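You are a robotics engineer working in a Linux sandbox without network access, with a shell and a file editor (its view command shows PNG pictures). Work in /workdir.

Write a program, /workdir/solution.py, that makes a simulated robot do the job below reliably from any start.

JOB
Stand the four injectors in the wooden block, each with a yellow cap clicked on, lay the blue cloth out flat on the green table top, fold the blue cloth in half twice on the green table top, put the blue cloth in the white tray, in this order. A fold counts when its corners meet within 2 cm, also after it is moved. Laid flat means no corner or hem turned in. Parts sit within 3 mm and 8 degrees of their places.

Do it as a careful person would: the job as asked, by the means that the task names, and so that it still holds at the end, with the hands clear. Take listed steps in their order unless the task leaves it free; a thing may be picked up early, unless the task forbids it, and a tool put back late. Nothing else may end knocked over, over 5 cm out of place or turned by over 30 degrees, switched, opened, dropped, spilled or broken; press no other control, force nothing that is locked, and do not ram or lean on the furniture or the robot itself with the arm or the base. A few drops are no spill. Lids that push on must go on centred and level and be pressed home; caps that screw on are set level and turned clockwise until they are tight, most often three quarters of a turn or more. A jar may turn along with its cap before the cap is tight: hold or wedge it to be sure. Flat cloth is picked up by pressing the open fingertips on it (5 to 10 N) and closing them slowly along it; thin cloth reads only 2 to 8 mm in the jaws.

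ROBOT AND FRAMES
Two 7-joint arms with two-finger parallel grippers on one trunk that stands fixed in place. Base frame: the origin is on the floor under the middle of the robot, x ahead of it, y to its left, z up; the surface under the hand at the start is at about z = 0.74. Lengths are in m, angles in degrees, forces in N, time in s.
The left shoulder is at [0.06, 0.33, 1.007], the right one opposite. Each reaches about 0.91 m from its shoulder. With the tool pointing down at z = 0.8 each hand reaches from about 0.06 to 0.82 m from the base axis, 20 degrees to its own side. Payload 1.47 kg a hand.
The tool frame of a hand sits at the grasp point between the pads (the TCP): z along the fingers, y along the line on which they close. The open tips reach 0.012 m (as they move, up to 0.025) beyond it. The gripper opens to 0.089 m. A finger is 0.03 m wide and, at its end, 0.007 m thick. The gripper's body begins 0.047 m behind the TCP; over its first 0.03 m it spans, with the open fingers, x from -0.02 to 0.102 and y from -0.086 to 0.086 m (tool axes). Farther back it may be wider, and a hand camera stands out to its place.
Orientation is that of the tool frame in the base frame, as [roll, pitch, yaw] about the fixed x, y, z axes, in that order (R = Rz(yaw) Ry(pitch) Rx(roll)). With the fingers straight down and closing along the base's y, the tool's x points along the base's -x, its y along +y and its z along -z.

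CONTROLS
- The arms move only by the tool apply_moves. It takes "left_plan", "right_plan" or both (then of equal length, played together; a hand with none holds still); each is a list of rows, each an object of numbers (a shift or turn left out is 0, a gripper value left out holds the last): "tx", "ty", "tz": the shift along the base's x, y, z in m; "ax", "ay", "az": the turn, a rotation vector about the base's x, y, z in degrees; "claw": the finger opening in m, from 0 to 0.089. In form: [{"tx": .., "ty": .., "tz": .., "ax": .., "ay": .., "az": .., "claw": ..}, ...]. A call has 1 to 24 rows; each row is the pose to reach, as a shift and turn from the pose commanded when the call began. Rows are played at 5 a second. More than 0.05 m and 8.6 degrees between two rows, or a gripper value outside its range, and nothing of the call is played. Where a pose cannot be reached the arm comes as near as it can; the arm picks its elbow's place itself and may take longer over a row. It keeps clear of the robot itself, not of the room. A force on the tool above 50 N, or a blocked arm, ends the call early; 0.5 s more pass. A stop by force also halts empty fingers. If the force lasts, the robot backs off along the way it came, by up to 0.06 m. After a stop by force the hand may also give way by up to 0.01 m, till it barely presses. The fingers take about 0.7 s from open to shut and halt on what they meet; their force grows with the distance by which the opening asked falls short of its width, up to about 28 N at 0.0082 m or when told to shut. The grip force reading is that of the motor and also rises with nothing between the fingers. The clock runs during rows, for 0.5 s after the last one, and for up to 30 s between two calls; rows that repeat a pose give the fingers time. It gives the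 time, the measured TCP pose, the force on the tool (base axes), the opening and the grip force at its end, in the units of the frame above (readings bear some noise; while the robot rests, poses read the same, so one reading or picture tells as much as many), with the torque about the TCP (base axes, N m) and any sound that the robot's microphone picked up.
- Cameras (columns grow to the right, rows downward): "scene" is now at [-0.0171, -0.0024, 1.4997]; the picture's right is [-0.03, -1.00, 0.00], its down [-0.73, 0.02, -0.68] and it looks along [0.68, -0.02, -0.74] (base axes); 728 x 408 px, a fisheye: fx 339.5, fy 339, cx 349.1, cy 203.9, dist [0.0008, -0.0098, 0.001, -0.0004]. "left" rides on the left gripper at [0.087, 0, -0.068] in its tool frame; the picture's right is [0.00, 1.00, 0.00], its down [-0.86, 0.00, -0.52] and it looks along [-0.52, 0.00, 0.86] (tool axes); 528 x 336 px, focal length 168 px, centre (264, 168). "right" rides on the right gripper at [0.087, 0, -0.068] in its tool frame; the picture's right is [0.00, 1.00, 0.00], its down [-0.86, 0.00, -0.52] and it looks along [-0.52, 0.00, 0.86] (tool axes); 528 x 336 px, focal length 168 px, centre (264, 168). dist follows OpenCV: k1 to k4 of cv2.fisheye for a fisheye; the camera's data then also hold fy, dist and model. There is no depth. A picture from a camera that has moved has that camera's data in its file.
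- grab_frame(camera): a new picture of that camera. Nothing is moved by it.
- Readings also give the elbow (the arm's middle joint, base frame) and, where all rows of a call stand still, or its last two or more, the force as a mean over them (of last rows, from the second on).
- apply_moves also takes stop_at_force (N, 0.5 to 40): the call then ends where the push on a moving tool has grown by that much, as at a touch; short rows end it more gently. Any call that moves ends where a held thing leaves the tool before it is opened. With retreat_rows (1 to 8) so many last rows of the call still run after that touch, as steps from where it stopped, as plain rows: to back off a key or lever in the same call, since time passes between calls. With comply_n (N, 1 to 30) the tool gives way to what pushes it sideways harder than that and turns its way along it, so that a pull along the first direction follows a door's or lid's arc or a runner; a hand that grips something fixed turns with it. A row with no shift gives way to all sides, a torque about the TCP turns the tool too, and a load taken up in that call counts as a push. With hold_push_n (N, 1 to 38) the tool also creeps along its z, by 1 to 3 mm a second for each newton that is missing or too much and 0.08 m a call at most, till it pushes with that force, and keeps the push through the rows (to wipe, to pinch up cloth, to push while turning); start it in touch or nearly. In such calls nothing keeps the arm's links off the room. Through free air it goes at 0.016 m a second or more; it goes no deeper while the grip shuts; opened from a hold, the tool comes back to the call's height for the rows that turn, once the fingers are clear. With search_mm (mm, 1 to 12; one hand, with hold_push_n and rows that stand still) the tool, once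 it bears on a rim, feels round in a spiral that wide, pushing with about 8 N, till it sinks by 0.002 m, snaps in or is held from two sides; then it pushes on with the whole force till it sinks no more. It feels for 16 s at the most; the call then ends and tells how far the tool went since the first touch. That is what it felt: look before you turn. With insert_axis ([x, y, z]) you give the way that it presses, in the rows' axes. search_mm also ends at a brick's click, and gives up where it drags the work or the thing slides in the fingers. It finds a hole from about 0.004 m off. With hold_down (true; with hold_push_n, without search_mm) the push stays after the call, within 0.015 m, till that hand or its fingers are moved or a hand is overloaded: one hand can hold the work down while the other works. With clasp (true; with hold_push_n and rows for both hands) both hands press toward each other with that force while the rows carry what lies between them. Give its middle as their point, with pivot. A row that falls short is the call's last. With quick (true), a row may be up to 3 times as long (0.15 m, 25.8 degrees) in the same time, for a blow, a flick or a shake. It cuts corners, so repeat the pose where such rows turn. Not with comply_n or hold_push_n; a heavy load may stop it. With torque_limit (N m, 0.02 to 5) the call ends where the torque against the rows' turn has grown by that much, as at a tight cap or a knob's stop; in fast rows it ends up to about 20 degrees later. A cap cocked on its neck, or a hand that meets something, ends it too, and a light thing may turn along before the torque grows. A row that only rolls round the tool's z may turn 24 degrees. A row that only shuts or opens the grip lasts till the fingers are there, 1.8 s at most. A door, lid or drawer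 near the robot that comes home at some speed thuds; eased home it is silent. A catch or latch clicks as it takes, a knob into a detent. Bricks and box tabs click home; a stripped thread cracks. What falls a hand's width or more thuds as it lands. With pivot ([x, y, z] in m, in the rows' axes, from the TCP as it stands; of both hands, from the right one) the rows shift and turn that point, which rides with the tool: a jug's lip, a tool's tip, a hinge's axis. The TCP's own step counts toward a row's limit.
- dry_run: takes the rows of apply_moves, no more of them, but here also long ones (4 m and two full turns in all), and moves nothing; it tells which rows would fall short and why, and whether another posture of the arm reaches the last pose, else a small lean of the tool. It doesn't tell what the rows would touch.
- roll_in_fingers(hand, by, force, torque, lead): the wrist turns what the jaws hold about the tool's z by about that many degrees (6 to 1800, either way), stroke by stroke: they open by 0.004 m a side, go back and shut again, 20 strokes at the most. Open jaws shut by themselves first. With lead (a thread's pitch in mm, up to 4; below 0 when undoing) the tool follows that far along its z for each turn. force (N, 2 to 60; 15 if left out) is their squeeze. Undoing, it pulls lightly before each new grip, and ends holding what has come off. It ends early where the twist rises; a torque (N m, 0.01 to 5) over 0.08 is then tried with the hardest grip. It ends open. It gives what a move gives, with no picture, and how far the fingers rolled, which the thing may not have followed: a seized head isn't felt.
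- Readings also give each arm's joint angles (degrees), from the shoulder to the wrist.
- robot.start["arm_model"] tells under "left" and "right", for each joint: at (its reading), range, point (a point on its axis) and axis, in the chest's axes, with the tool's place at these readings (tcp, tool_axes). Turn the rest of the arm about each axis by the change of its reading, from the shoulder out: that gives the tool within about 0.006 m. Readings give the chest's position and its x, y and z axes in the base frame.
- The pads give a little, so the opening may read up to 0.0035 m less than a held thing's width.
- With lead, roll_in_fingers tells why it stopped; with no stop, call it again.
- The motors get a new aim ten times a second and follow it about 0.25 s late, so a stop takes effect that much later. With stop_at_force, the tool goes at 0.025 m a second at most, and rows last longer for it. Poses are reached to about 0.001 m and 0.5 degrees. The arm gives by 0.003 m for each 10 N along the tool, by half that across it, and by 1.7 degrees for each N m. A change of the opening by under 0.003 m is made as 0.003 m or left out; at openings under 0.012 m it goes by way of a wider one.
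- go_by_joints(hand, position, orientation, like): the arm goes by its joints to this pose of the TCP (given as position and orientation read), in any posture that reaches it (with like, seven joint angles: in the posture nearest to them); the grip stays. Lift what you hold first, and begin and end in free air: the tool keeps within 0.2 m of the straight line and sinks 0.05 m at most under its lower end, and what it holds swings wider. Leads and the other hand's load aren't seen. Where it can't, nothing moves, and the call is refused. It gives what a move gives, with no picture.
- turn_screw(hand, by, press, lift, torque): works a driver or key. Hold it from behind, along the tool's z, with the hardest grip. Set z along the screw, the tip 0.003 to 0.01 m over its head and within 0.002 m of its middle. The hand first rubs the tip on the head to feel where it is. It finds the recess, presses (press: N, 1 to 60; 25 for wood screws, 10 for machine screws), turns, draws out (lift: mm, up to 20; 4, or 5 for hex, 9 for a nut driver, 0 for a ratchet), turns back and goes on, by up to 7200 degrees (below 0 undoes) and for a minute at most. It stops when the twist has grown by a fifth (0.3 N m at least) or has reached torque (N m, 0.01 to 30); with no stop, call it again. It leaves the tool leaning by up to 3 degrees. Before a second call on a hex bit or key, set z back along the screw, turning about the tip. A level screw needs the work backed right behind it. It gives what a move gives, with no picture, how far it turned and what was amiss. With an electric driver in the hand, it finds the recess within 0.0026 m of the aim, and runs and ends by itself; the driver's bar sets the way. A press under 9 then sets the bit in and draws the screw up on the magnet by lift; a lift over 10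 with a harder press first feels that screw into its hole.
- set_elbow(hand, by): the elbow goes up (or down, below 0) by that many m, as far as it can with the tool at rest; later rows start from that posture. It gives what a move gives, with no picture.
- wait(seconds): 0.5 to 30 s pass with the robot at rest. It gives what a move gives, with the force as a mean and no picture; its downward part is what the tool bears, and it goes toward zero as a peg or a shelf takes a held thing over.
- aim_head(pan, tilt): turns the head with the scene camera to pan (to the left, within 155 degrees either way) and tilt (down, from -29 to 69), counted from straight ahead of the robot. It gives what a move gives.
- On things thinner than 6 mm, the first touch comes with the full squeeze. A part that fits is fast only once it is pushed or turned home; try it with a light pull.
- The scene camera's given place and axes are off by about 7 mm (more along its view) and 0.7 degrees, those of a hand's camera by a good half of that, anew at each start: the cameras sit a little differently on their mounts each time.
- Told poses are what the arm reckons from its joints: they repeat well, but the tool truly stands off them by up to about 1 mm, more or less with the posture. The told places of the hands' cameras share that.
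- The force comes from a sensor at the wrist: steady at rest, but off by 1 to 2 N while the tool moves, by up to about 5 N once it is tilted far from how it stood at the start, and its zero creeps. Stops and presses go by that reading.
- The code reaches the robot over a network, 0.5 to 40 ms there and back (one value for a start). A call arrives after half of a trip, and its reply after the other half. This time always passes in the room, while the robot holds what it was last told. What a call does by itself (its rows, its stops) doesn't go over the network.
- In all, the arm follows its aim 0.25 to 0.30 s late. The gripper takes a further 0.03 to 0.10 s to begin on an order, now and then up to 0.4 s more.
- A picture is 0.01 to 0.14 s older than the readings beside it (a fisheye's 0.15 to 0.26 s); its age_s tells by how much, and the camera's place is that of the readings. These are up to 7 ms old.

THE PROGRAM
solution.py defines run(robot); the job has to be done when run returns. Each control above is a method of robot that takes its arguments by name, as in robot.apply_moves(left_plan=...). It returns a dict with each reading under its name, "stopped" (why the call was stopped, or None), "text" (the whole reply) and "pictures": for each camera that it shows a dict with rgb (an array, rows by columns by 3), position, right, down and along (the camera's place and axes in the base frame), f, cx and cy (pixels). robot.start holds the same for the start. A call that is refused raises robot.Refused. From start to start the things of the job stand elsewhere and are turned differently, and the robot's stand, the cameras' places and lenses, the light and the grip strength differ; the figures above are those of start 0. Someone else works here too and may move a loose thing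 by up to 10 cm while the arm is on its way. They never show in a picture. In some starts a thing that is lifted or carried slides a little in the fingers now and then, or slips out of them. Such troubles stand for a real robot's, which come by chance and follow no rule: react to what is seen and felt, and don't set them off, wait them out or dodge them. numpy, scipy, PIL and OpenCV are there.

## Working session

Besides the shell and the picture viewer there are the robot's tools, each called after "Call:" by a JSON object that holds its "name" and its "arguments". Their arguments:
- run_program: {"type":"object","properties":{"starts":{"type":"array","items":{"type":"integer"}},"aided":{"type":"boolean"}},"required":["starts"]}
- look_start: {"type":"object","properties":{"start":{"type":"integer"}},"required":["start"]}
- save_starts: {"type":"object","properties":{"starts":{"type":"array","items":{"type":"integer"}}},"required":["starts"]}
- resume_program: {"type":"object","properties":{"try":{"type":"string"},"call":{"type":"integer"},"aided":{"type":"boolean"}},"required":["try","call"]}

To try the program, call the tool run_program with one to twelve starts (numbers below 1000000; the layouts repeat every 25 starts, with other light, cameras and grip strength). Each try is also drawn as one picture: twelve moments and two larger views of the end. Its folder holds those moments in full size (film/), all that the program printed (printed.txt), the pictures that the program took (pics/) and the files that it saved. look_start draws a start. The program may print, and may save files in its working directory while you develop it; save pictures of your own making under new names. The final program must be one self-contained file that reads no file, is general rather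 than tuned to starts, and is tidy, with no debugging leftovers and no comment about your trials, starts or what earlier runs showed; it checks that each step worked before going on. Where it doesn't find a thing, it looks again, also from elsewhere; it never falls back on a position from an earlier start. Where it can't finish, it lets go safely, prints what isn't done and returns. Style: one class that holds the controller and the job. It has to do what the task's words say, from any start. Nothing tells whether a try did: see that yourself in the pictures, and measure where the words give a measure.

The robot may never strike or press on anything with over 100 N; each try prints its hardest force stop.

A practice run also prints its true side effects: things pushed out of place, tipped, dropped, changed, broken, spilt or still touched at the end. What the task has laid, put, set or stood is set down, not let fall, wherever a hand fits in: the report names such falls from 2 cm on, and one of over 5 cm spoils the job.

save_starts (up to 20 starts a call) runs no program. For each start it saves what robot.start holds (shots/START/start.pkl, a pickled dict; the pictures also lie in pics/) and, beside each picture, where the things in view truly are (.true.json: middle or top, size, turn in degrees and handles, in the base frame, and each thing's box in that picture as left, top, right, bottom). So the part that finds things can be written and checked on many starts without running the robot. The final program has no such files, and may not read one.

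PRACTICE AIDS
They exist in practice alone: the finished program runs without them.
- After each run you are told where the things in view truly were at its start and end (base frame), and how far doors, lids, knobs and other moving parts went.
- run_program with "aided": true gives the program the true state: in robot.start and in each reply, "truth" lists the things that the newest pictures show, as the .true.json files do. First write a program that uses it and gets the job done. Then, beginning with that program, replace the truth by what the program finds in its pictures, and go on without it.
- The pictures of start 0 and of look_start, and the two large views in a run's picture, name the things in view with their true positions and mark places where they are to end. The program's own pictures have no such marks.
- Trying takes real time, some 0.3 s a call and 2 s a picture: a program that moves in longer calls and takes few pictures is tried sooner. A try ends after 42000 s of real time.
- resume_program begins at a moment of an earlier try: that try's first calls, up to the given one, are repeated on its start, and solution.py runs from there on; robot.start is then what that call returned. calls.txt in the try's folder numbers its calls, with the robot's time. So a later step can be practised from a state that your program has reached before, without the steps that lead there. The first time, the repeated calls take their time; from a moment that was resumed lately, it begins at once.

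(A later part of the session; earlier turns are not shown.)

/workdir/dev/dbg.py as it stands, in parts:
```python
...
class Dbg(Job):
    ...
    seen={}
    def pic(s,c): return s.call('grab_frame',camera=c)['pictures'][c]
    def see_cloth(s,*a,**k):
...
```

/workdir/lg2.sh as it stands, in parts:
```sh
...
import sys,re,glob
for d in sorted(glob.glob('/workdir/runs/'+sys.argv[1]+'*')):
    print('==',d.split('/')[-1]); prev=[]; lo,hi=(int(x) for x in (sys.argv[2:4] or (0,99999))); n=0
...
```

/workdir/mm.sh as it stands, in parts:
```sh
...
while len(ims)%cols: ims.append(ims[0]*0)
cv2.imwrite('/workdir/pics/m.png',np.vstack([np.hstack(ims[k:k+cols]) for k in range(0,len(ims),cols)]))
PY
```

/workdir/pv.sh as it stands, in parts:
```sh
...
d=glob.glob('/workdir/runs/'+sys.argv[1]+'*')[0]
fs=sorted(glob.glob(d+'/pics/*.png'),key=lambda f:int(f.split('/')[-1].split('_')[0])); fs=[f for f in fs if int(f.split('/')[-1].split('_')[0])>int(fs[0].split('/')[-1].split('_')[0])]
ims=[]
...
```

Call:
{"name": "run_program", "arguments": {"starts": [225,227,228,229,231,232,233,234,235,236,237,239], "aided": true}}

```text
start 225: the program ran to its end; ended at 2362 s after 1137 calls; force stops 0; side effects: none; picture: runs/110_start225/film.png
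truly, at the start (base frame, m): tested injector middle [0.479, 0.44, 0.765], turned 80.0 degrees; tested injector middle [0.352, 0.429, 0.765], turned 96.0 degrees; tested injector middle [0.52, 0.402, 0.802], turned -90.0 degrees; tested injector middle [0.52, 0.356, 0.802], turned -90.0 degrees; yellow dust cap middle [0.3, 0.455, 0.759], turned 31.0 degrees; yellow dust cap middle [0.314, 0.287, 0.747], turned -14.0 degrees; yellow dust cap middle [0.359, 0.501, 0.759], turned -96.0 degrees; yellow dust cap middle [0.324, 0.373, 0.759], turned 127.0 degrees; blue cloth middle [0.406, -0.185, 0.763], its own corners [[0.502, -0.134, 0.741], [0.456, -0.232, 0.741], [0.359, -0.194, 0.801], [0.428, -0.095, 0.741]], 21% lying open; green table top top [0.62, 0.24, 0.74], turned -90.0 degrees; cloth tray top [0.719, 0.362, 0.744], turned -97.0 degrees; red peg middle [0.635, -0.105, 0.746], turned -4.0 degrees; yellow peg middle [0.635, -0.155, 0.746], turned 5.0 degrees; carrying block middle [0.422, 0.425, 0.777], turned -90.0 degrees; injector board middle [0.43, 0.425, 0.77], turned -90.0 degrees; peg tin middle [0.745, -0.125, 0.755], turned 0.0 degrees
truly, at the end (base frame, m): tested injector middle [0.419, 0.401, 0.804], turned 106.0 degrees; tested injector middle [0.418, 0.356, 0.804], turned 75.0 degrees; tested injector middle [0.421, 0.493, 0.804], turned -77.0 degrees; tested injector middle [0.421, 0.448, 0.804], turned -32.0 degrees; blue cloth middle [0.702, 0.36, 0.75], its own corners [[0.614, 0.302, 0.75], [0.619, 0.302, 0.745], [0.618, 0.3, 0.747], [0.615, 0.301, 0.748]], 24% lying open; green table top top [0.62, 0.24, 0.74], turned -90.0 degrees; cloth tray top [0.719, 0.362, 0.744], turned -97.0 degrees; carrying block middle [0.419, 0.424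, 0.777], turned -91.0 degrees; injector board middle [0.43, 0.425, 0.77], turned -90.0 degrees; orange t-shirt middle [0.413, 0.705, 0.783], its own corners (two of the hem, then the upper outer ends) [[0.294, 0.705, 0.749], [0.452, 0.721, 0.745], [0.314, 0.589, 0.756], [0.336, 0.786, 0.749]], the middle of its top edge [0.541, 0.634, 0.746], 14% lying open; laundry tray middle [0.42, 0.697, 0.762], turned -90.0 degrees

start 227: the program ran to its end; ended at 3382 s after 1504 calls; force stops 0; side effects: wiper is still touched; picture: runs/110_start227/film.png
truly, at the start (base frame, m): tested injector middle [0.52, 0.394, 0.802], turned -90.0 degrees; tested injector middle [0.48, 0.324, 0.765], turned 97.0 degrees; tested injector middle [0.52, 0.302, 0.802], turned -90.0 degrees; tested injector middle [0.521, 0.179, 0.753], turned -173.0 degrees; yellow dust cap middle [0.368, 0.358, 0.759], turned 149.0 degrees; yellow dust cap middle [0.357, 0.415, 0.759], turned 63.0 degrees; yellow dust cap middle [0.311, 0.294, 0.759], turned 176.0 degrees; yellow dust cap middle [0.323, 0.23, 0.759], turned -57.0 degrees; blue cloth middle [0.406, -0.314, 0.758], its own corners [[0.52, -0.283, 0.758], [0.465, -0.36, 0.741], [0.354, -0.352, 0.741], [0.396, -0.221, 0.742]], 25% lying open; green table top top [0.62, 0.14, 0.74], turned -90.0 degrees; cloth tray top [0.728, 0.295, 0.744], turned -103.0 degrees; carrying block middle [0.422, 0.325, 0.777], turned -90.0 degrees; injector board middle [0.43, 0.325, 0.77], turned -90.0 degrees; red peg middle [0.635, -0.205, 0.746], turned -4.0 degrees
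truly, at the end (base frame, m): tested injector middle [0.425, 0.393, 0.804], turned -88.0 degrees; tested injector middle [0.424, 0.301, 0.804], turned 128.0 degrees; tested injector middle [0.424, 0.347, 0.804], turned -102.0 degrees; tested injector middle [0.423, 0.256, 0.804], turned 60.0 degrees; blue cloth middle [0.443, -0.005, 0.744], its own corners [[0.597, 0.144, 0.756], [0.587, -0.139, 0.76], [0.305, -0.173, 0.741], [0.29, 0.142, 0.741]], 84% lying open; cloth tray top [0.728, 0.295, 0.744], turned -103.0 degrees; red peg middle [0.635, -0.205, 0.746], turned -4.0 degrees; yellow peg middle [0.635, -0.255, 0.746], turned 5.0 degrees; peg tin middle [0.745, -0.225, 0.755], turned 0.0 degrees; white tray middle [0.728, 0.295, 0.751], turned -103.0 degrees; injector board middle [0.43, 0.326, 0.77], turned -90.0 degrees; carrying block middle [0.424, 0.324, 0.777], turned -91.0 degrees

start 228: the program ran to its end; ended at 1220 s after 575 calls; force stops 0; side effects: inj cap0 on the floor; inj on the floor; picture: runs/110_start228/film.png
truly, at the start (base frame, m): tested injector middle [0.525, 0.381, 0.784], turned -92.0 degrees; tested injector middle [0.354, 0.3, 0.765], turned 85.0 degrees; tested injector middle [0.52, 0.252, 0.802], turned -90.0 degrees; tested injector middle [0.478, 0.138, 0.753], turned -114.0 degrees; yellow dust cap middle [0.311, 0.306, 0.759], turned 75.0 degrees; yellow dust cap middle [0.28, 0.247, 0.749], turned 88.0 degrees; yellow dust cap middle [0.285, 0.384, 0.748], turned 47.0 degrees; yellow dust cap middle [0.306, 0.201, 0.759], turned -95.0 degrees; blue cloth middle [0.438, -0.409, 0.759], its own corners [[0.553, -0.391, 0.76], [0.475, -0.46, 0.741], [0.374, -0.438, 0.741], [0.451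, -0.324, 0.744]], 23% lying open; green table top top [0.62, 0.09, 0.74], turned -90.0 degrees; cloth tray top [0.695, 0.215, 0.744], turned -92.0 degrees; carrying block middle [0.422, 0.275, 0.777], turned -90.0 degrees; red peg middle [0.635, -0.255, 0.746], turned -4.0 degrees; injector board middle [0.43, 0.275, 0.77], turned -90.0 degrees; yellow peg middle [0.635, -0.305, 0.746], turned 5.0 degrees
truly, at the end (base frame, m): tested injector middle [0.423, 0.252, 0.804], turned 30.0 degrees; tested injector middle [0.422, 0.342, 0.804], turned -78.0 degrees; tested injector middle [0.424, 0.297, 0.804], turned -119.0 degrees; yellow dust cap middle [0.28, 0.247, 0.749], turned 88.0 degrees; yellow dust cap middle [0.444, 0.079, 0.749], turned 148.0 degrees; yellow dust cap middle [0.306, 0.201, 0.759], turned -95.0 degrees; blue cloth middle [0.438, -0.409, 0.759], its own corners [[0.553, -0.391, 0.76], [0.475, -0.46, 0.741], [0.374, -0.438, 0.741], [0.451, -0.324, 0.744]], 23% lying open; green table top top [0.62, 0.09, 0.74], turned -90.0 degrees; cloth tray top [0.695, 0.215, 0.744], turned -92.0 degrees; orange t-shirt middle [0.413, 0.562, 0.783], its own corners (two of the hem, then the upper outer ends) [[0.295, 0.562, 0.749], [0.452, 0.578, 0.745], [0.315, 0.446, 0.756], [0.336, 0.643, 0.749]], the middle of its top edge [0.542, 0.491, 0.746], 14% lying open; laundry tray middle [0.42, 0.554, 0.762], turned -90.0 degrees; carrying block middle [0.423, 0.274, 0.777], turned -90.0 degrees; injector board middle [0.43, 0.275, 0.77], turned -90.0 degrees

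start 229: the program ran to its end; ended at 2983 s after 1878 calls; force stops 0; side effects: none; picture: runs/110_start229/film.png
truly, at the start (base frame, m): tested injector middle [0.623, 0.387, 0.764], turned 27.0 degrees; tested injector middle [0.633, 0.459, 0.764], turned -16.0 degrees; tested injector middle [0.67, 0.352, 0.802], turned -90.0 degrees; tested injector middle [0.67, 0.306, 0.802], turned -90.0 degrees; yellow dust cap middle [0.485, 0.444, 0.759], turned -90.0 degrees; yellow dust cap middle [0.459, 0.243, 0.747], turned 0.0 degrees; yellow dust cap middle [0.487, 0.239, 0.747], turned 27.0 degrees; blue cloth middle [0.543, -0.251, 0.763], its own corners [[0.652, -0.252, 0.753], [0.571, -0.303, 0.741], [0.498, -0.261, 0.741], [0.58, -0.164, 0.742]], 22% lying open; green table top top [0.77, 0.19, 0.74], turned -90.0 degrees; cloth tray top [0.84, 0.375, 0.744], turned -90.0 degrees; carrying block middle [0.572, 0.375, 0.777], turned -90.0 degrees; injector board middle [0.58, 0.375, 0.77], turned -90.0 degrees
truly, at the end (base frame, m): tested injector middle [0.567, -0.013, 0.752], turned -34.0 degrees; tested injector middle [0.573, 0.352, 0.804], turned -19.0 degrees; tested injector middle [0.573, 0.443, 0.804], turned -121.0 degrees; tested injector middle [0.572, 0.397, 0.804], turned -45.0 degrees; yellow dust cap middle [0.596, 0.181, 0.747], turned -135.0 degrees; yellow dust cap middle [0.459, 0.243, 0.747], turned 0.0 degrees; yellow dust cap middle [0.67, 0.195, 0.749], turned -13.0 degrees; yellow dust cap middle [0.487, 0.239, 0.747], turned 27.0 degrees; blue cloth middle [0.543, -0.251, 0.763], its own corners [[0.652, -0.252, 0.753], [0.571, -0.303, 0.741], [0.498, -0.261, 0.741], [0.58, -0.164, 0.742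]], 22% lying open; green table top top [0.77, 0.19, 0.74], turned -90.0 degrees; cloth tray top [0.84, 0.375, 0.744], turned -90.0 degrees; carrying block middle [0.572, 0.375, 0.777], turned -90.0 degrees; injector board middle [0.58, 0.375, 0.77], turned -90.0 degrees; orange t-shirt middle [0.562, 0.665, 0.783], its own corners (two of the hem, then the upper outer ends) [[0.443, 0.664, 0.749], [0.6, 0.681, 0.745], [0.464, 0.548, 0.756], [0.483, 0.745, 0.749]], the middle of its top edge [0.691, 0.594, 0.746], 14% lying open; laundry tray middle [0.569, 0.656, 0.762], turned -90.0 degrees

start 231: the program ran to its end; ended at 2137 s after 1028 calls; force stops 0; side effects: none; picture: runs/110_start231/film.png
truly, at the start (base frame, m): tested injector middle [0.283, 0.281, 0.765], turned 1.0 degrees; tested injector middle [0.47, 0.298, 0.802], turned -90.0 degrees; tested injector middle [0.431, 0.302, 0.765], turned -82.0 degrees; tested injector middle [0.29, 0.185, 0.764], turned 123.0 degrees; yellow dust cap middle [0.312, 0.333, 0.759], turned 59.0 degrees; yellow dust cap middle [0.48, 0.165, 0.747], turned -55.0 degrees; yellow dust cap middle [0.237, 0.203, 0.748], turned -90.0 degrees; yellow dust cap middle [0.251, 0.369, 0.759], turned -62.0 degrees; blue cloth middle [0.339, -0.38, 0.757], its own corners [[0.454, -0.371, 0.745], [0.395, -0.428, 0.741], [0.295, -0.392, 0.741], [0.236, -0.297, 0.741]], 29% lying open; green table top top [0.57, 0.09, 0.74], turned -90.0 degrees; cloth tray top [0.658, 0.263, 0.744], turned -88.0 degrees; carrying block middle [0.372, 0.275, 0.777], turned -90.0 degrees; injector board middle [0.38, 0.275, 0.77], turned -90.0 degrees; white tray middle [0.658, 0.263, 0.751], turned -88.0 degrees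; red peg middle [0.585, -0.255, 0.746], turned -4.0 degrees; orange t-shirt middle [0.363, 0.555, 0.783], its own corners (two of the hem, then the upper outer ends) [[0.244, 0.555, 0.749], [0.402, 0.571, 0.745], [0.264, 0.439, 0.756], [0.285, 0.636, 0.749]], the middle of its top edge [0.491, 0.484, 0.746], 14% lying open
truly, at the end (base frame, m): tested injector middle [0.373, 0.211, 0.804], turned -123.0 degrees; tested injector middle [0.373, 0.349, 0.804], turned -83.0 degrees; tested injector middle [0.373, 0.257, 0.804], turned 90.0 degrees; tested injector middle [0.373, 0.302, 0.804], turned 169.0 degrees; yellow dust cap middle [0.373, 0.302, 0.845], turned 18.0 degrees; yellow dust cap middle [0.373, 0.257, 0.845], turned 21.0 degrees; yellow dust cap middle [0.373, 0.211, 0.845], turned -16.0 degrees; yellow dust cap middle [0.373, 0.349, 0.845], turned -78.0 degrees; blue cloth middle [0.644, 0.255, 0.749], its own corners [[0.574, 0.175, 0.746], [0.576, 0.176, 0.749], [0.571, 0.185, 0.75], [0.576, 0.174, 0.745]], 26% lying open; green table top top [0.57, 0.09, 0.74], turned -90.0 degrees; cloth tray top [0.658, 0.263, 0.744], turned -88.0 degrees; orange t-shirt middle [0.363, 0.555, 0.783], its own corners (two of the hem, then the upper outer ends) [[0.244, 0.555, 0.749], [0.402, 0.571, 0.745], [0.264, 0.439, 0.756], [0.285, 0.636, 0.749]], the middle of its top edge [0.491, 0.484, 0.746], 14% lying open; laundry tray middle [0.37, 0.547, 0.762], turned -90.0 degrees; carrying block middle [0.373, 0.279, 0.777], turned -90.0 degrees; injector board middle [0.38, 0.275, 0.77], turned -90.0 degrees; yellow peg middle [0.585, -0.305, 0.746], turned 5.0 degrees

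start 232: the program ran to its end; ended at 1657 s after 829 calls; force stops 0; side effects: none; picture: runs/110_start232/film.png
truly, at the start (base frame, m): tested injector middle [0.526, 0.408, 0.764], turned 25.0 degrees; tested injector middle [0.57, 0.348, 0.802], turned -90.0 degrees; tested injector middle [0.57, 0.302, 0.802], turned -90.0 degrees; tested injector middle [0.57, 0.256, 0.802], turned -90.0 degrees; yellow dust cap middle [0.361, 0.404, 0.759], turned 56.0 degrees; yellow dust cap middle [0.417, 0.417, 0.759], turned -14.0 degrees; yellow dust cap middle [0.423, 0.34, 0.759], turned 6.0 degrees; yellow dust cap middle [0.529, 0.365, 0.759], turned -113.0 degrees; blue cloth middle [0.448, -0.348, 0.76], its own corners [[0.546, -0.312, 0.741], [0.493, -0.415, 0.741], [0.369, -0.354, 0.741], [0.491, -0.298, 0.786]], 24% lying open; green table top top [0.67, 0.14, 0.74], turned -90.0 degrees; cloth tray top [0.778, 0.266, 0.744], turned -104.0 degrees; carrying block middle [0.472, 0.325, 0.777], turned -90.0 degrees; injector board middle [0.48, 0.325, 0.77], turned -90.0 degrees; orange t-shirt middle [0.463, 0.606, 0.783], its own corners (two of the hem, then the upper outer ends) [[0.344, 0.606, 0.749], [0.502, 0.622, 0.745], [0.364, 0.49, 0.756], [0.385, 0.687, 0.749]], the middle of its top edge [0.591, 0.534, 0.746], 14% lying open; laundry tray middle [0.47, 0.598, 0.762], turned -90.0 degrees; white tray middle [0.778, 0.266, 0.751], turned -104.0 degrees
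truly, at the end (base frame, m): tested injector middle [0.474, 0.254, 0.804], turned 163.0 degrees; tested injector middle [0.475, 0.393, 0.804], turned -86.0 degrees; tested injector middle [0.474, 0.347, 0.804], turned 1.0 degrees; tested injector middle [0.475, 0.301, 0.804], turned -122.0 degrees; yellow dust cap middle [0.474, 0.347, 0.845], turned 41.0 degrees; yellow dust cap middle [0.475, 0.393, 0.845], turned -14.0 degrees; yellow dust cap middle [0.475, 0.301, 0.845], turned 7.0 degrees; yellow dust cap middle [0.474, 0.254, 0.845], turned -118.0 degrees; blue cloth middle [0.762, 0.259, 0.749], its own corners [[0.672, 0.203, 0.75], [0.673, 0.199, 0.752], [0.674, 0.218, 0.751], [0.674, 0.201, 0.749]], 26% lying open; green table top top [0.67, 0.14, 0.74], turned -90.0 degrees; cloth tray top [0.778, 0.266, 0.744], turned -104.0 degrees; carrying block middle [0.474, 0.324, 0.777], turned -90.0 degrees; orange t-shirt middle [0.463, 0.606, 0.783], its own corners (two of the hem, then the upper outer ends) [[0.344, 0.606, 0.749], [0.502, 0.622, 0.745], [0.364, 0.49, 0.756], [0.385, 0.687, 0.749]], the middle of its top edge [0.591, 0.534, 0.746], 14% lying open; injector board middle [0.481, 0.325, 0.77], turned -90.0 degrees; laundry tray middle [0.47, 0.598, 0.762], turned -90.0 degrees

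start 233: the program ran to its end; ended at 2376 s after 1164 calls; force stops 0; side effects: none; picture: runs/110_start233/film.png
truly, at the start (base frame, m): tested injector middle [0.498, 0.36, 0.765], turned 11.0 degrees; tested injector middle [0.67, 0.348, 0.802], turned -90.0 degrees; tested injector middle [0.67, 0.302, 0.802], turned -90.0 degrees; tested injector middle [0.67, 0.256, 0.802], turned -90.0 degrees; yellow dust cap middle [0.45, 0.322, 0.759], turned -179.0 degrees; yellow dust cap middle [0.485, 0.238, 0.759], turned 19.0 degrees; yellow dust cap middle [0.436, 0.252, 0.747], turned -178.0 degrees; blue cloth middle [0.559, -0.36, 0.761], its own corners [[0.61, -0.28, 0.741], [0.6, -0.404, 0.741], [0.508, -0.378, 0.741], [0.596, -0.277, 0.748]], 20% lying open; green table top top [0.77, 0.14, 0.74], turned -90.0 degrees; cloth tray top [0.84, 0.325, 0.744], turned -90.0 degrees; carrying block middle [0.572, 0.325, 0.777], turned -90.0 degrees; injector board middle [0.58, 0.325, 0.77], turned -90.0 degrees; orange t-shirt middle [0.563, 0.605, 0.783], its own corners (two of the hem, then the upper outer ends) [[0.444, 0.605, 0.749], [0.602, 0.621, 0.745], [0.464, 0.49, 0.756], [0.485, 0.686, 0.749]], the middle of its top edge [0.691, 0.534, 0.746], 14% lying open; laundry tray middle [0.57, 0.597, 0.762], turned -90.0 degrees
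truly, at the end (base frame, m): tested injector middle [0.573, 0.255, 0.804], turned 135.0 degrees; tested injector middle [0.575, 0.393, 0.804], turned -105.0 degrees; tested injector middle [0.574, 0.348, 0.804], turned 14.0 degrees; tested injector middle [0.574, 0.301, 0.804], turned -135.0 degrees; yellow dust cap middle [0.573, 0.255, 0.845], turned 72.0 degrees; yellow dust cap middle [0.574, 0.301, 0.845], turned -148.0 degrees; yellow dust cap middle [0.574, 0.348, 0.845], turned 38.0 degrees; yellow dust cap middle [0.575, 0.393, 0.845], turned -178.0 degrees; blue cloth middle [0.815, 0.302, 0.75], its own corners [[0.73, 0.262, 0.754], [0.732, 0.238, 0.752], [0.73, 0.242, 0.752], [0.731, 0.24, 0.753]], 26% lying open; green table top top [0.77, 0.14, 0.74], turned -90.0 degrees; cloth tray top [0.84, 0.325, 0.744], turned -90.0 degrees; carrying block middle [0.574, 0.325, 0.777], turned -90.0 degrees; orange t-shirt middle [0.563, 0.605, 0.783], its own corners (two of the hem, then the upper outer ends) [[0.444, 0.605, 0.749], [0.602, 0.621, 0.745], [0.464, 0.49, 0.756], [0.485, 0.686, 0.749]], the middle of its top edge [0.691, 0.534, 0.746], 14% lying open; laundry tray middle [0.57, 0.597, 0.762], turned -90.0 degrees; injector board middle [0.58, 0.325, 0.77], turned -90.0 degrees

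start 234: the program ran to its end; ended at 1733 s after 966 calls; force stops 0; side effects: none; picture: runs/110_start234/film.png
truly, at the start (base frame, m): tested injector middle [0.52, 0.344, 0.802], turned -90.0 degrees; tested injector middle [0.52, 0.298, 0.802], turned -90.0 degrees; tested injector middle [0.52, 0.252, 0.802], turned -90.0 degrees; tested injector middle [0.52, 0.17, 0.785], turned -100.0 degrees; yellow dust cap middle [0.477, 0.356, 0.759], turned -26.0 degrees; yellow dust cap middle [0.304, 0.135, 0.747], turned -175.0 degrees; yellow dust cap middle [0.357, 0.18, 0.759], turned 144.0 degrees; blue cloth middle [0.413, -0.423, 0.763], its own corners [[0.505, -0.391, 0.745], [0.453, -0.479, 0.741], [0.362, -0.435, 0.741], [0.448, -0.338, 0.741]], 21% lying open; green table top top [0.62, 0.09, 0.74], turned -90.0 degrees; cloth tray top [0.732, 0.18, 0.744], turned -112.0 degrees; carrying block middle [0.422, 0.275, 0.777], turned -90.0 degrees; injector board middle [0.43, 0.275, 0.77], turned -90.0 degrees; orange t-shirt middle [0.413, 0.555, 0.783], its own corners (two of the hem, then the upper outer ends) [[0.294, 0.555, 0.749], [0.452, 0.571, 0.745], [0.314, 0.44, 0.756], [0.335, 0.636, 0.749]], the middle of its top edge [0.541, 0.484, 0.746], 14% lying open; white tray middle [0.732, 0.18, 0.751], turned -112.0 degrees; red peg middle [0.635, -0.255, 0.746], turned -4.0 degrees; laundry tray middle [0.42, 0.547, 0.762], turned -90.0 degrees
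truly, at the end (base frame, m): tested injector middle [0.422, 0.341, 0.804], turned -135.0 degrees; tested injector middle [0.421, 0.295, 0.804], turned 174.0 degrees; tested injector middle [0.422, 0.249, 0.804], turned -122.0 degrees; tested injector middle [0.421, 0.204, 0.804], turned -61.0 degrees; yellow dust cap middle [0.505, 0.196, 0.76], turned -89.0 degrees; blue cloth middle [0.413, -0.423, 0.763], its own corners [[0.505, -0.391, 0.745], [0.453, -0.479, 0.741], [0.362, -0.435, 0.741], [0.448, -0.338, 0.741]], 21% lying open; green table top top [0.62, 0.09, 0.74], turned -90.0 degrees; cloth tray top [0.732, 0.18, 0.744], turned -112.0 degrees; orange t-shirt middle [0.413, 0.563, 0.783], its own corners (two of the hem, then the upper outer ends) [[0.295, 0.563, 0.749], [0.452, 0.579, 0.745], [0.315, 0.447, 0.756], [0.336, 0.644, 0.749]], the middle of its top edge [0.542, 0.492, 0.746], 15% lying open; laundry tray middle [0.42, 0.555, 0.762], turned -90.0 degrees; carrying block middle [0.421, 0.272, 0.777], turned -90.0 degrees; injector board middle [0.43, 0.275, 0.77], turned -90.0 degrees; yellow peg middle [0.635, -0.305, 0.746], turned 5.0 degrees

start 235: the program ran to its end; ended at 2101 s after 1047 calls; force stops 0; side effects: none; picture: runs/110_start235/film.png
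truly, at the start (base frame, m): tested injector middle [0.341, 0.209, 0.752], turned 80.0 degrees; tested injector middle [0.48, 0.329, 0.764], turned 159.0 degrees; tested injector middle [0.52, 0.302, 0.802], turned -90.0 degrees; tested injector middle [0.52, 0.256, 0.802], turned -90.0 degrees; yellow dust cap middle [0.335, 0.394, 0.759], turned -90.0 degrees; yellow dust cap middle [0.305, 0.35, 0.759], turned 134.0 degrees; yellow dust cap middle [0.331, 0.432, 0.748], turned -1.0 degrees; blue cloth middle [0.44, -0.29, 0.761], its own corners [[0.544, -0.249, 0.759], [0.49, -0.36, 0.741], [0.381, -0.234, 0.741], [0.479, -0.219, 0.741]], 24% lying open; green table top top [0.62, 0.14, 0.74], turned -90.0 degrees; cloth tray top [0.721, 0.298, 0.744], turned -96.0 degrees; carrying block middle [0.422, 0.325, 0.777], turned -90.0 degrees; injector board middle [0.43, 0.325, 0.77], turned -90.0 degrees; red peg middle [0.635, -0.205, 0.746], turned -4.0 degrees; yellow peg middle [0.635, -0.255, 0.746], turned 5.0 degrees
truly, at the end (base frame, m): tested injector middle [0.43, 0.255, 0.804], turned -179.0 degrees; tested injector middle [0.429, 0.302, 0.804], turned 117.0 degrees; tested injector middle [0.429, 0.393, 0.804], turned -121.0 degrees; tested injector middle [0.43, 0.348, 0.804], turned -121.0 degrees; blue cloth middle [0.704, 0.287, 0.749], its own corners [[0.624, 0.216, 0.75], [0.624, 0.234, 0.753], [0.622, 0.218, 0.745], [0.621, 0.217, 0.748]], 26% lying open; green table top top [0.62, 0.14, 0.74], turned -90.0 degrees; cloth tray top [0.721, 0.298, 0.744], turned -96.0 degrees; carrying block middle [0.429, 0.325, 0.777], turned -90.0 degrees; orange t-shirt middle [0.412, 0.613, 0.783], its own corners (two of the hem, then the upper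 outer ends) [[0.294, 0.612, 0.749], [0.451, 0.629, 0.745], [0.314, 0.497, 0.756], [0.335, 0.693, 0.749]], the middle of its top edge [0.541, 0.542, 0.746], 14% lying open; injector board middle [0.441, 0.324, 0.77], turned -90.0 degrees; laundry tray middle [0.419, 0.604, 0.762], turned -90.0 degrees

start 236: the program ran to its end; ended at 2772 s after 1903 calls; force stops 0; side effects: none; picture: runs/110_start236/film.png
truly, at the start (base frame, m): tested injector middle [0.677, 0.341, 0.752], turned 91.0 degrees; tested injector middle [0.67, 0.248, 0.802], turned -90.0 degrees; tested injector middle [0.67, 0.202, 0.802], turned -90.0 degrees; tested injector middle [0.67, 0.156, 0.802], turned -90.0 degrees; yellow dust cap middle [0.447, 0.177, 0.759], turned 176.0 degrees; yellow dust cap middle [0.49, 0.166, 0.759], turned 89.0 degrees; yellow dust cap middle [0.461, 0.332, 0.748], turned -179.0 degrees; blue cloth middle [0.591, -0.407, 0.761], its own corners [[0.66, -0.324, 0.754], [0.65, -0.444, 0.741], [0.528, -0.422, 0.741], [0.621, -0.36, 0.777]], 20% lying open; green table top top [0.77, 0.04, 0.74], turned -90.0 degrees; cloth tray top [0.87, 0.183, 0.744], turned -102.0 degrees; orange t-shirt middle [0.563, 0.509, 0.783], its own corners (two of the hem, then the upper outer ends) [[0.444, 0.508, 0.749], [0.601, 0.526, 0.745], [0.467, 0.391, 0.757], [0.484, 0.589, 0.749]], the middle of its top edge [0.692, 0.44, 0.746], 14% lying open; laundry tray middle [0.57, 0.501, 0.762], turned -89.0 degrees
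truly, at the end (base frame, m): tested injector middle [0.574, -0.056, 0.753], turned -36.0 degrees; tested injector middle [0.573, 0.293, 0.804], turned -43.0 degrees; tested injector middle [0.573, 0.248, 0.804], turned -83.0 degrees; tested injector middle [0.573, 0.202, 0.804], turned -121.0 degrees; yellow dust cap middle [0.447, 0.177, 0.759], turned 176.0 degrees; yellow dust cap middle [0.49, 0.166, 0.759], turned 89.0 degrees; yellow dust cap middle [0.595, 0.03, 0.749], turned -27.0 degrees; blue cloth middle [0.591, -0.407, 0.761], its own corners [[0.66, -0.324, 0.754], [0.65, -0.444, 0.741], [0.528, -0.422, 0.741], [0.621, -0.36, 0.777]], 20% lying open; green table top top [0.77, 0.04, 0.74], turned -90.0 degrees; cloth tray top [0.87, 0.183, 0.744], turned -102.0 degrees; orange t-shirt middle [0.564, 0.516, 0.783], its own corners (two of the hem, then the upper outer ends) [[0.444, 0.515, 0.749], [0.602, 0.532, 0.745], [0.467, 0.398, 0.757], [0.485, 0.596, 0.749]], the middle of its top edge [0.693, 0.445, 0.746], 14% lying open; laundry tray middle [0.57, 0.507, 0.762], turned -90.0 degrees; carrying block middle [0.572, 0.225, 0.777], turned -90.0 degrees

start 237: the program ran to its end; ended at 2595 s after 1355 calls; force stops 0; side effects: none; picture: runs/110_start237/film.png
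truly, at the start (base frame, m): tested injector middle [0.52, 0.394, 0.802], turned -90.0 degrees; tested injector middle [0.481, 0.396, 0.764], turned -161.0 degrees; tested injector middle [0.461, 0.345, 0.764], turned 0.0 degrees; tested injector middle [0.479, 0.264, 0.781], turned -53.0 degrees; yellow dust cap middle [0.346, 0.268, 0.759], turned -115.0 degrees; yellow dust cap middle [0.331, 0.433, 0.748], turned 0.0 degrees; yellow dust cap middle [0.31, 0.193, 0.747], turned -105.0 degrees; yellow dust cap middle [0.372, 0.409, 0.759], turned -101.0 degrees; blue cloth middle [0.448, -0.339, 0.76], its own corners [[0.555, -0.309, 0.747], [0.512, -0.403, 0.741], [0.357, -0.345, 0.741], [0.446, -0.255, 0.748]], 24% lying open; green table top top [0.62, 0.14, 0.74], turned -90.0 degrees; cloth tray top [0.723, 0.309, 0.744], turned -85.0 degrees; carrying block middle [0.418, 0.325, 0.777], turned -91.0 degrees; injector board middle [0.43, 0.325, 0.77], turned -90.0 degrees; orange t-shirt middle [0.413, 0.605, 0.783], its own corners (two of the hem, then the upper outer ends) [[0.294, 0.605, 0.749], [0.452, 0.621, 0.745], [0.314, 0.49, 0.756], [0.335, 0.686, 0.749]], the middle of its top edge [0.541, 0.534, 0.746], 14% lying open; white tray middle [0.723, 0.309, 0.751], turned -85.0 degrees; laundry tray middle [0.42, 0.597, 0.762], turned -90.0 degrees
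truly, at the end (base frame, m): tested injector middle [0.422, 0.396, 0.804], turned -92.0 degrees; tested injector middle [0.414, 0.304, 0.804], turned 146.0 degrees; tested injector middle [0.41, 0.258, 0.804], turned 36.0 degrees; tested injector middle [0.417, 0.35, 0.804], turned -134.0 degrees; yellow dust cap middle [0.414, 0.304, 0.845], turned 47.0 degrees; yellow dust cap middle [0.417, 0.35, 0.845], turned -76.0 degrees; blue cloth middle [0.709, 0.29, 0.75], its own corners [[0.638, 0.211, 0.749], [0.642, 0.207, 0.752], [0.641, 0.223, 0.755], [0.64, 0.208, 0.745]], 24% lying open; green table top top [0.62, 0.14, 0.74], turned -90.0 degrees; cloth tray top [0.723, 0.309, 0.744], turned -85.0 degrees; carrying block middle [0.415, 0.327, 0.777], turned -95.0 degrees; orange t-shirt middle [0.411, 0.61, 0.783], its own corners (two of the hem, then the upper outer ends) [[0.292, 0.609, 0.749], [0.45, 0.627, 0.745], [0.313, 0.494, 0.756], [0.333, 0.69, 0.749]], the middle of its top edge [0.54, 0.54, 0.746], 14% lying open; injector board middle [0.43, 0.325, 0.77], turned -90.0 degrees; laundry tray middle [0.418, 0.602, 0.762], turned -89.0 degrees

start 239: the program ran to its end; ended at 2234 s after 1134 calls; force stops 0; side effects: none; picture: runs/110_start239/film.png
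truly, at the start (base frame, m): tested injector middle [0.57, 0.344, 0.802], turned -90.0 degrees; tested injector middle [0.398, 0.389, 0.753], turned -93.0 degrees; tested injector middle [0.539, 0.275, 0.764], turned 29.0 degrees; tested injector middle [0.541, 0.331, 0.764], turned -121.0 degrees; yellow dust cap middle [0.396, 0.32, 0.759], turned -52.0 degrees; yellow dust cap middle [0.352, 0.303, 0.759], turned -93.0 degrees; yellow dust cap middle [0.385, 0.252, 0.759], turned -90.0 degrees; blue cloth middle [0.466, -0.377, 0.759], its own corners [[0.584, -0.356, 0.76], [0.52, -0.441, 0.741], [0.421, -0.38, 0.741], [0.467, -0.29, 0.756]], 25% lying open; green table top top [0.67, 0.09, 0.74], turned -90.0 degrees; cloth tray top [0.77, 0.208, 0.744], turned -103.0 degrees; carrying block middle [0.469, 0.275, 0.777], turned -90.0 degrees; injector board middle [0.48, 0.275, 0.77], turned -90.0 degrees; orange t-shirt middle [0.463, 0.556, 0.783], its own corners (two of the hem, then the upper outer ends) [[0.344, 0.556, 0.749], [0.502, 0.572, 0.745], [0.364, 0.44, 0.756], [0.386, 0.637, 0.749]], the middle of its top edge [0.591, 0.484, 0.746], 14% lying open; laundry tray middle [0.47, 0.548, 0.762], turned -90.0 degrees
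truly, at the end (base frame, m): tested injector middle [0.471, 0.341, 0.804], turned -89.0 degrees; tested injector middle [0.471, 0.25, 0.804], turned 132.0 degrees; tested injector middle [0.472, 0.204, 0.804], turned 30.0 degrees; tested injector middle [0.471, 0.295, 0.804], turned 124.0 degrees; yellow dust cap middle [0.471, 0.25, 0.845], turned -78.0 degrees; yellow dust cap middle [0.471, 0.295, 0.845], turned -75.0 degrees; yellow dust cap middle [0.471, 0.341, 0.845], turned -159.0 degrees; blue cloth middle [0.754, 0.207, 0.75], its own corners [[0.661, 0.159, 0.746], [0.663, 0.158, 0.748], [0.66, 0.16, 0.749], [0.664, 0.163, 0.745]], 24% lying open; green table top top [0.67, 0.09, 0.74], turned -90.0 degrees; cloth tray top [0.77, 0.208, 0.744], turned -103.0 degrees; orange t-shirt middle [0.464, 0.564, 0.783], its own corners (two of the hem, then the upper outer ends) [[0.346, 0.565, 0.749], [0.503, 0.58, 0.745], [0.365, 0.449, 0.756], [0.387, 0.646, 0.749]], the middle of its top edge [0.592, 0.492, 0.746], 14% lying open; laundry tray middle [0.471, 0.556, 0.762], turned -90.0 degrees; carrying block middle [0.471, 0.273, 0.777], turned -90.0 degrees; injector board middle [0.48, 0.275, 0.77], turned -90.0 degrees
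```

```bash
cd /workdir; ./h.sh 110 | cut -c1-230; ./lg2.sh 110_start228 | grep -v refit | cut -c1-150 | grep -v '^ *\(File\|~\|self\.\|raise\)'
```

```text
225 #727 INJ DONE 1413s cpu 205 real 1725 
  #1058 m1 5  2 op 83.3 w 4.8 asym -1.2 rest 200 S29(-15,-22)(-19,-22)(-21,-18) m2 7 | TRAY sp-252 S29(-15,-22)(-19,-22)(-21,-18) m 10 w0.0052 | TRAY sp22 S7(-1,-2)(-4,-1)(-5,0) m 16 Done: stand the injectors in the block w DONE 1
227 #636 INJ DONE 1226s cpu 141 real 1513 
  #811 m1 5  2 op 81.6 w 3.6 asym -3.8 rest 202 S23(-14,18)(-13,9)(-15,11) m2 11 
  #1287 m1 20 S318(-2,-318)(-2,-314)(4,0) m2 160 print('#%d INJ DONE %.0fs cpu %.0f real  if s.n>s.limit or time.time()>s.until: r RuntimeError: call limit Stopped, as call limit. Not done: lay th Error at end
228 raise Trouble("not all four injectors st <run_path>.Trouble: not all four injecto Stopped, as not all four injectors stand DONE 575 1220.1 1567.4089741706848
229 raise Trouble("not all four injectors st <run_path>.Trouble: not all four injecto Stopped, as not all four injectors stand DONE 1878 2983.0 3103.924845457077
231 #637 INJ DONE 1216s cpu 163 real 1459 
  #948 m1 6  2 op 81.9 w 5.8 asym 0.7 rest 206 S11(1,-10)(3,-10)(0,-6) m2 8 w0.0068 | TRAY sp25 S13(-2,1)(0,2)(-5,11) m 10 Done: stand the injectors in the block w DONE 1028 2136.5 3330.305108308792
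232 #580 INJ DONE 1093s cpu 110 real 1355 
  #753 m1 7  2 op 82.2 w 4.3 asym -1.8 rest 201 S12(-1,-7)(3,-11)(-1,-3) m2 8 w0.0089 | TRAY sp28 S19(-2,2)(0,17)(-1,-2) m 12 Done: stand the injectors in the block w DONE 829 1656.7 2559.620887041092
233 #477 INJ DONE 827s cpu 59 real 982 
  #713 m1 7  2 op 83.3 w 7.6 asym 22.2 rest 230 S46(21,13)(-11,32)(-15,40) m2 20 
  #1072 m1 6  2 op 81.9 w 12.4 asym 7.9 rest 225  3 op 84.0 w 4.3 asym -5.8 rest 204 S12(2,-9)(3,-12)(0,-7) m2 6 w0.0092 | TRAY sp5 S24(-2,4)(-1,2)(-2,24) m 12 Done: stand the injectors in the block w DONE 1164 2375.6 4106.1673116
234 raise Trouble("not all four injectors st <run_path>.Trouble: not all four injecto Stopped, as not all four injectors stand DONE 966 1733.3 2211.6367914676666
235 #785 INJ DONE 1494s cpu 187 real 1949 
  #969 m1 5  2 op 76.4 w 4.4 asym 0.4 rest 204 S11(1,-8)(3,-9)(2,-1) m2 7 w0.0096 | TRAY sp25 S18(-1,-1)(2,-2)(2,16) m 9 Done: stand the injectors in the block w DONE 1047 2100.8 3225.092799425125
236 raise Trouble("not all four injectors st <run_path>.Trouble: not all four injecto Stopped, as not all four injectors stand DONE 1903 2772.3 2879.2654778957367
237 #1124 INJ DONE 2097s cpu 222 real 2521 
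  #1275 m1 7  2 op 80.9 w 5.4 asym 2.2 rest 206 S15(2,-8)(6,-13)(4,-6) m2 6 w0.0065 | TRAY sp23 S18(-2,3)(2,-1)(1,15) m 13 Done: stand the injectors in the block w DONE 1355 2594.9 3588.897756099701
239 #803 INJ DONE 1482s cpu 157 real 1819 
  #1054 m1 5  2 op 80.9 w 4.5 asym -2.3 rest 207 S9(-1,-9)(0,-8)(-3,-5) m2 6 w0.0083 | TRAY sp23 S6(-3,-4)(-1,-5)(-4,-3) m 17 Done: stand the injectors in the block w DONE 1134 2233.6 3425.5467023849487
== 110_start228
#72 S6 blk(-8,0)-0m62 ir2 i(96,106,31)^ i(-77,26,12)-94 i(48,-136,0)-25 c(-125,-73,7)^ c(-150,-28,-4)-179 c(-120,32,7)^ c(-145,110,-4)141 n7
 #91 TAKE i(95,105,32) c0.9 (94,10,3) -> (0,20,0) (-8,69,52) (26,0,39)
 hover [-0.0003 -0.0113 0.] mis 0.62 False
#114 S6 blk(-8,0)-0m65 ir2 n7
#153 S6 blk(-8,0)-0m63 ir2 n7
 #171 TAKE i(94,102,28) c1.2 (-83,-18,-6) -> (-105,-20,0) (-8,69,52) (26,0,39)
 sink 0.0377 [-0.1 0. -1.5] 0.0256
 sink 0.0375 [0.3 -0.4 -1.7] 0.0252
 sink 0.0371 [0.2 0.2 0.1] 0.0252
 sink 0.0368 [-0.2 0.2 0.2] 0.0252
 #197 TEXT heard: thud, thud, thud, thud
#230 S11 blk(-7,0)-0m62 ir2 i(-68,-39,12)-128 n5
 #242 TAKE i(90,-23,50) c0.2 (-15,10,0) -> (0,10,0) (-6,69,52) (19,0,39)
 sink 0.0002 [0.6 -0.3 -1.7] 0.0244
#284 S11 blk(-7,0)-0m56 ib0 n5
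 slide basket [-0.0002 0.04 0.] 0.0038 [0.4408 0.4058 0.799]
#337 S11 blk(-7,0)-0m56 ib0 n5
 #349 TAKE c(-144,109,-4) c2.0 (137,-30,0) -> (-123,-30,0) (15,-195,-3) (0,-10,29)
#394 S11 blk(-7,0)-0m56 ib0 c(14,-196,-5)^!tilt90 n5
 #400 TAKE i(48,-136,0) c2.4 (-25,30,0) -> (60,-60,0) (-7,23,52) (19,0,39)
 hover [-0.0151 0.0071 0.] mis 0.19 True
 sink -0.0003 [0.4 -0.8 0.8] 0.0252
#446 S11 blk(-7,0)-0m52 ib0ib1 n4
 #453 TAKE i(-68,-40,12) c2.9 (53,-30,0) -> (-60,60,0) (-7,-23,52) (19,0,39)
 sink 0.0006 [0.5 -0.3 0.5] 0.022
#498 S11 blk(-7,0)-0m44 ib0ib1ib2 n3
#531 S11 blk(-7,0)-0m44 ib0ib1ib2 n3
#564 S11 blk(-7,0)-0m43 ib0ib1ib2 n3
Traceback (most recent call last):
<run_path>.Trouble: not all four injs stand in the block with their caps clicked on

Stopped, as not all four injs stand in the block with their caps clicked on. Not done: stand the injs in the block with their caps clicked on; lay the
 slide basket [-0.0001 -0.0408 -0.] 0.02 [0.4209 0.4465 0.799]
DONE 575 1220.1 1567.4089
```

```bash
cd /workdir && cat > pc.sh <<'EOF'
#!/bin/bash
# pc.sh RUN lo hi [scale cols]: pictures taken between two calls
python3 - "$@" <<'PY'
import sys,glob,cv2,numpy as np
d=glob.glob('/workdir/runs/'+sys.argv[1]+'*')[0]; sc=float(sys.argv[2]); cols=int(sys.argv[3])
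g=[int(l.split()[0]) for l in open(d+'/calls.txt') if l.split()[-1]=='grab_frame']
fs=sorted(glob.glob(d+'/pics/*.png'),key=lambda f:int(f.split('/')[-1].split('_')[0]))[3:]; g=g[-len(fs):]
ims=[]
for a in sys.argv[4:]:
  lo,hi=(int(x) for x in (a.split('-')*2)[:2])
  for n,f in zip(g,fs):
    if lo<=n<=hi:
        i=cv2.resize(cv2.imread(f),(int(528*sc),int(336*sc)),interpolation=cv2.INTER_AREA if sc<1 else cv2.INTER_CUBIC); cv2.putText(i,'#%d p%s'%(n,f.split('/')[-1].split('_')[0]),(2,12),0,0.4,(0,255,255),1); ims.append(i)
cols=min(cols,len(ims))
while len(ims)%cols: ims.append(ims[0]*0)
cv2.imwrite('/workdir/pics/m.png',np.vstack([np.hstack(ims[k:k+cols]) for k in range(0,len(ims),cols)]))
PY
EOF
chmod +x pc.sh; ./lg2.sh 110_start228 0 200 | cut -c1-150 | grep -v 'refit cap\|^#'; sed -n '171,200p' runs/110_start228/calls.txt | awk '{printf "%s:%s:%s ",$1,$2,substr($4,1,5)}'; ./pc.sh 110_start228 0.7 4 88-96 166-178
```

```text
== 110_start228
 #91 TAKE i(95,105,32) c0.9 (94,10,3) -> (0,20,0) (-8,69,52) (26,0,39)
 hover [-0.0003 -0.0113 0.] mis 0.62 False
 refit inj [-0.0032 -0.0034 -0.0193] [0.8568 0.5156 0.] mis 0.47 sure 0.00 False
 refit inj [-0.0068 -0.0043 -0.0072] [0.0945 -0.017 0.9954] mis 0.19 sure 0.00 True
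 #171 TAKE i(94,102,28) c1.2 (-83,-18,-6) -> (-105,-20,0) (-8,69,52) (26,0,39)
 sink 0.0377 [-0.1 0. -1.5] 0.0256
 sink 0.0375 [0.3 -0.4 -1.7] 0.0252
 sink 0.0371 [0.2 0.2 0.1] 0.0252
 sink 0.0368 [-0.2 0.2 0.2] 0.0252
 #197 TEXT heard: thud, thud, thud, thud
171:339.2:grab_ 172:344.3:apply 173:345.3:wait 174:345.3:grab_ 175:348.2:apply 176:349.2:apply 177:352.6:apply 178:354.8:apply 179:358.1:apply 180:360.1:apply 181:365.0:apply 182:370.4:apply 183:371.6:apply 184:376.5:apply 185:381.9:apply 186:383.2:apply 187:388.1:apply 188:393.5:apply 189:394.9:apply 190:399.9:apply 191:405.2:apply 192:407.0:apply 193:409.4:apply 194:411.4:apply 195:412.4:apply 196:413.3:apply 197:414.9:apply 198:417.7:apply 199:418.8:wait 200:418.8:grab_ 
```

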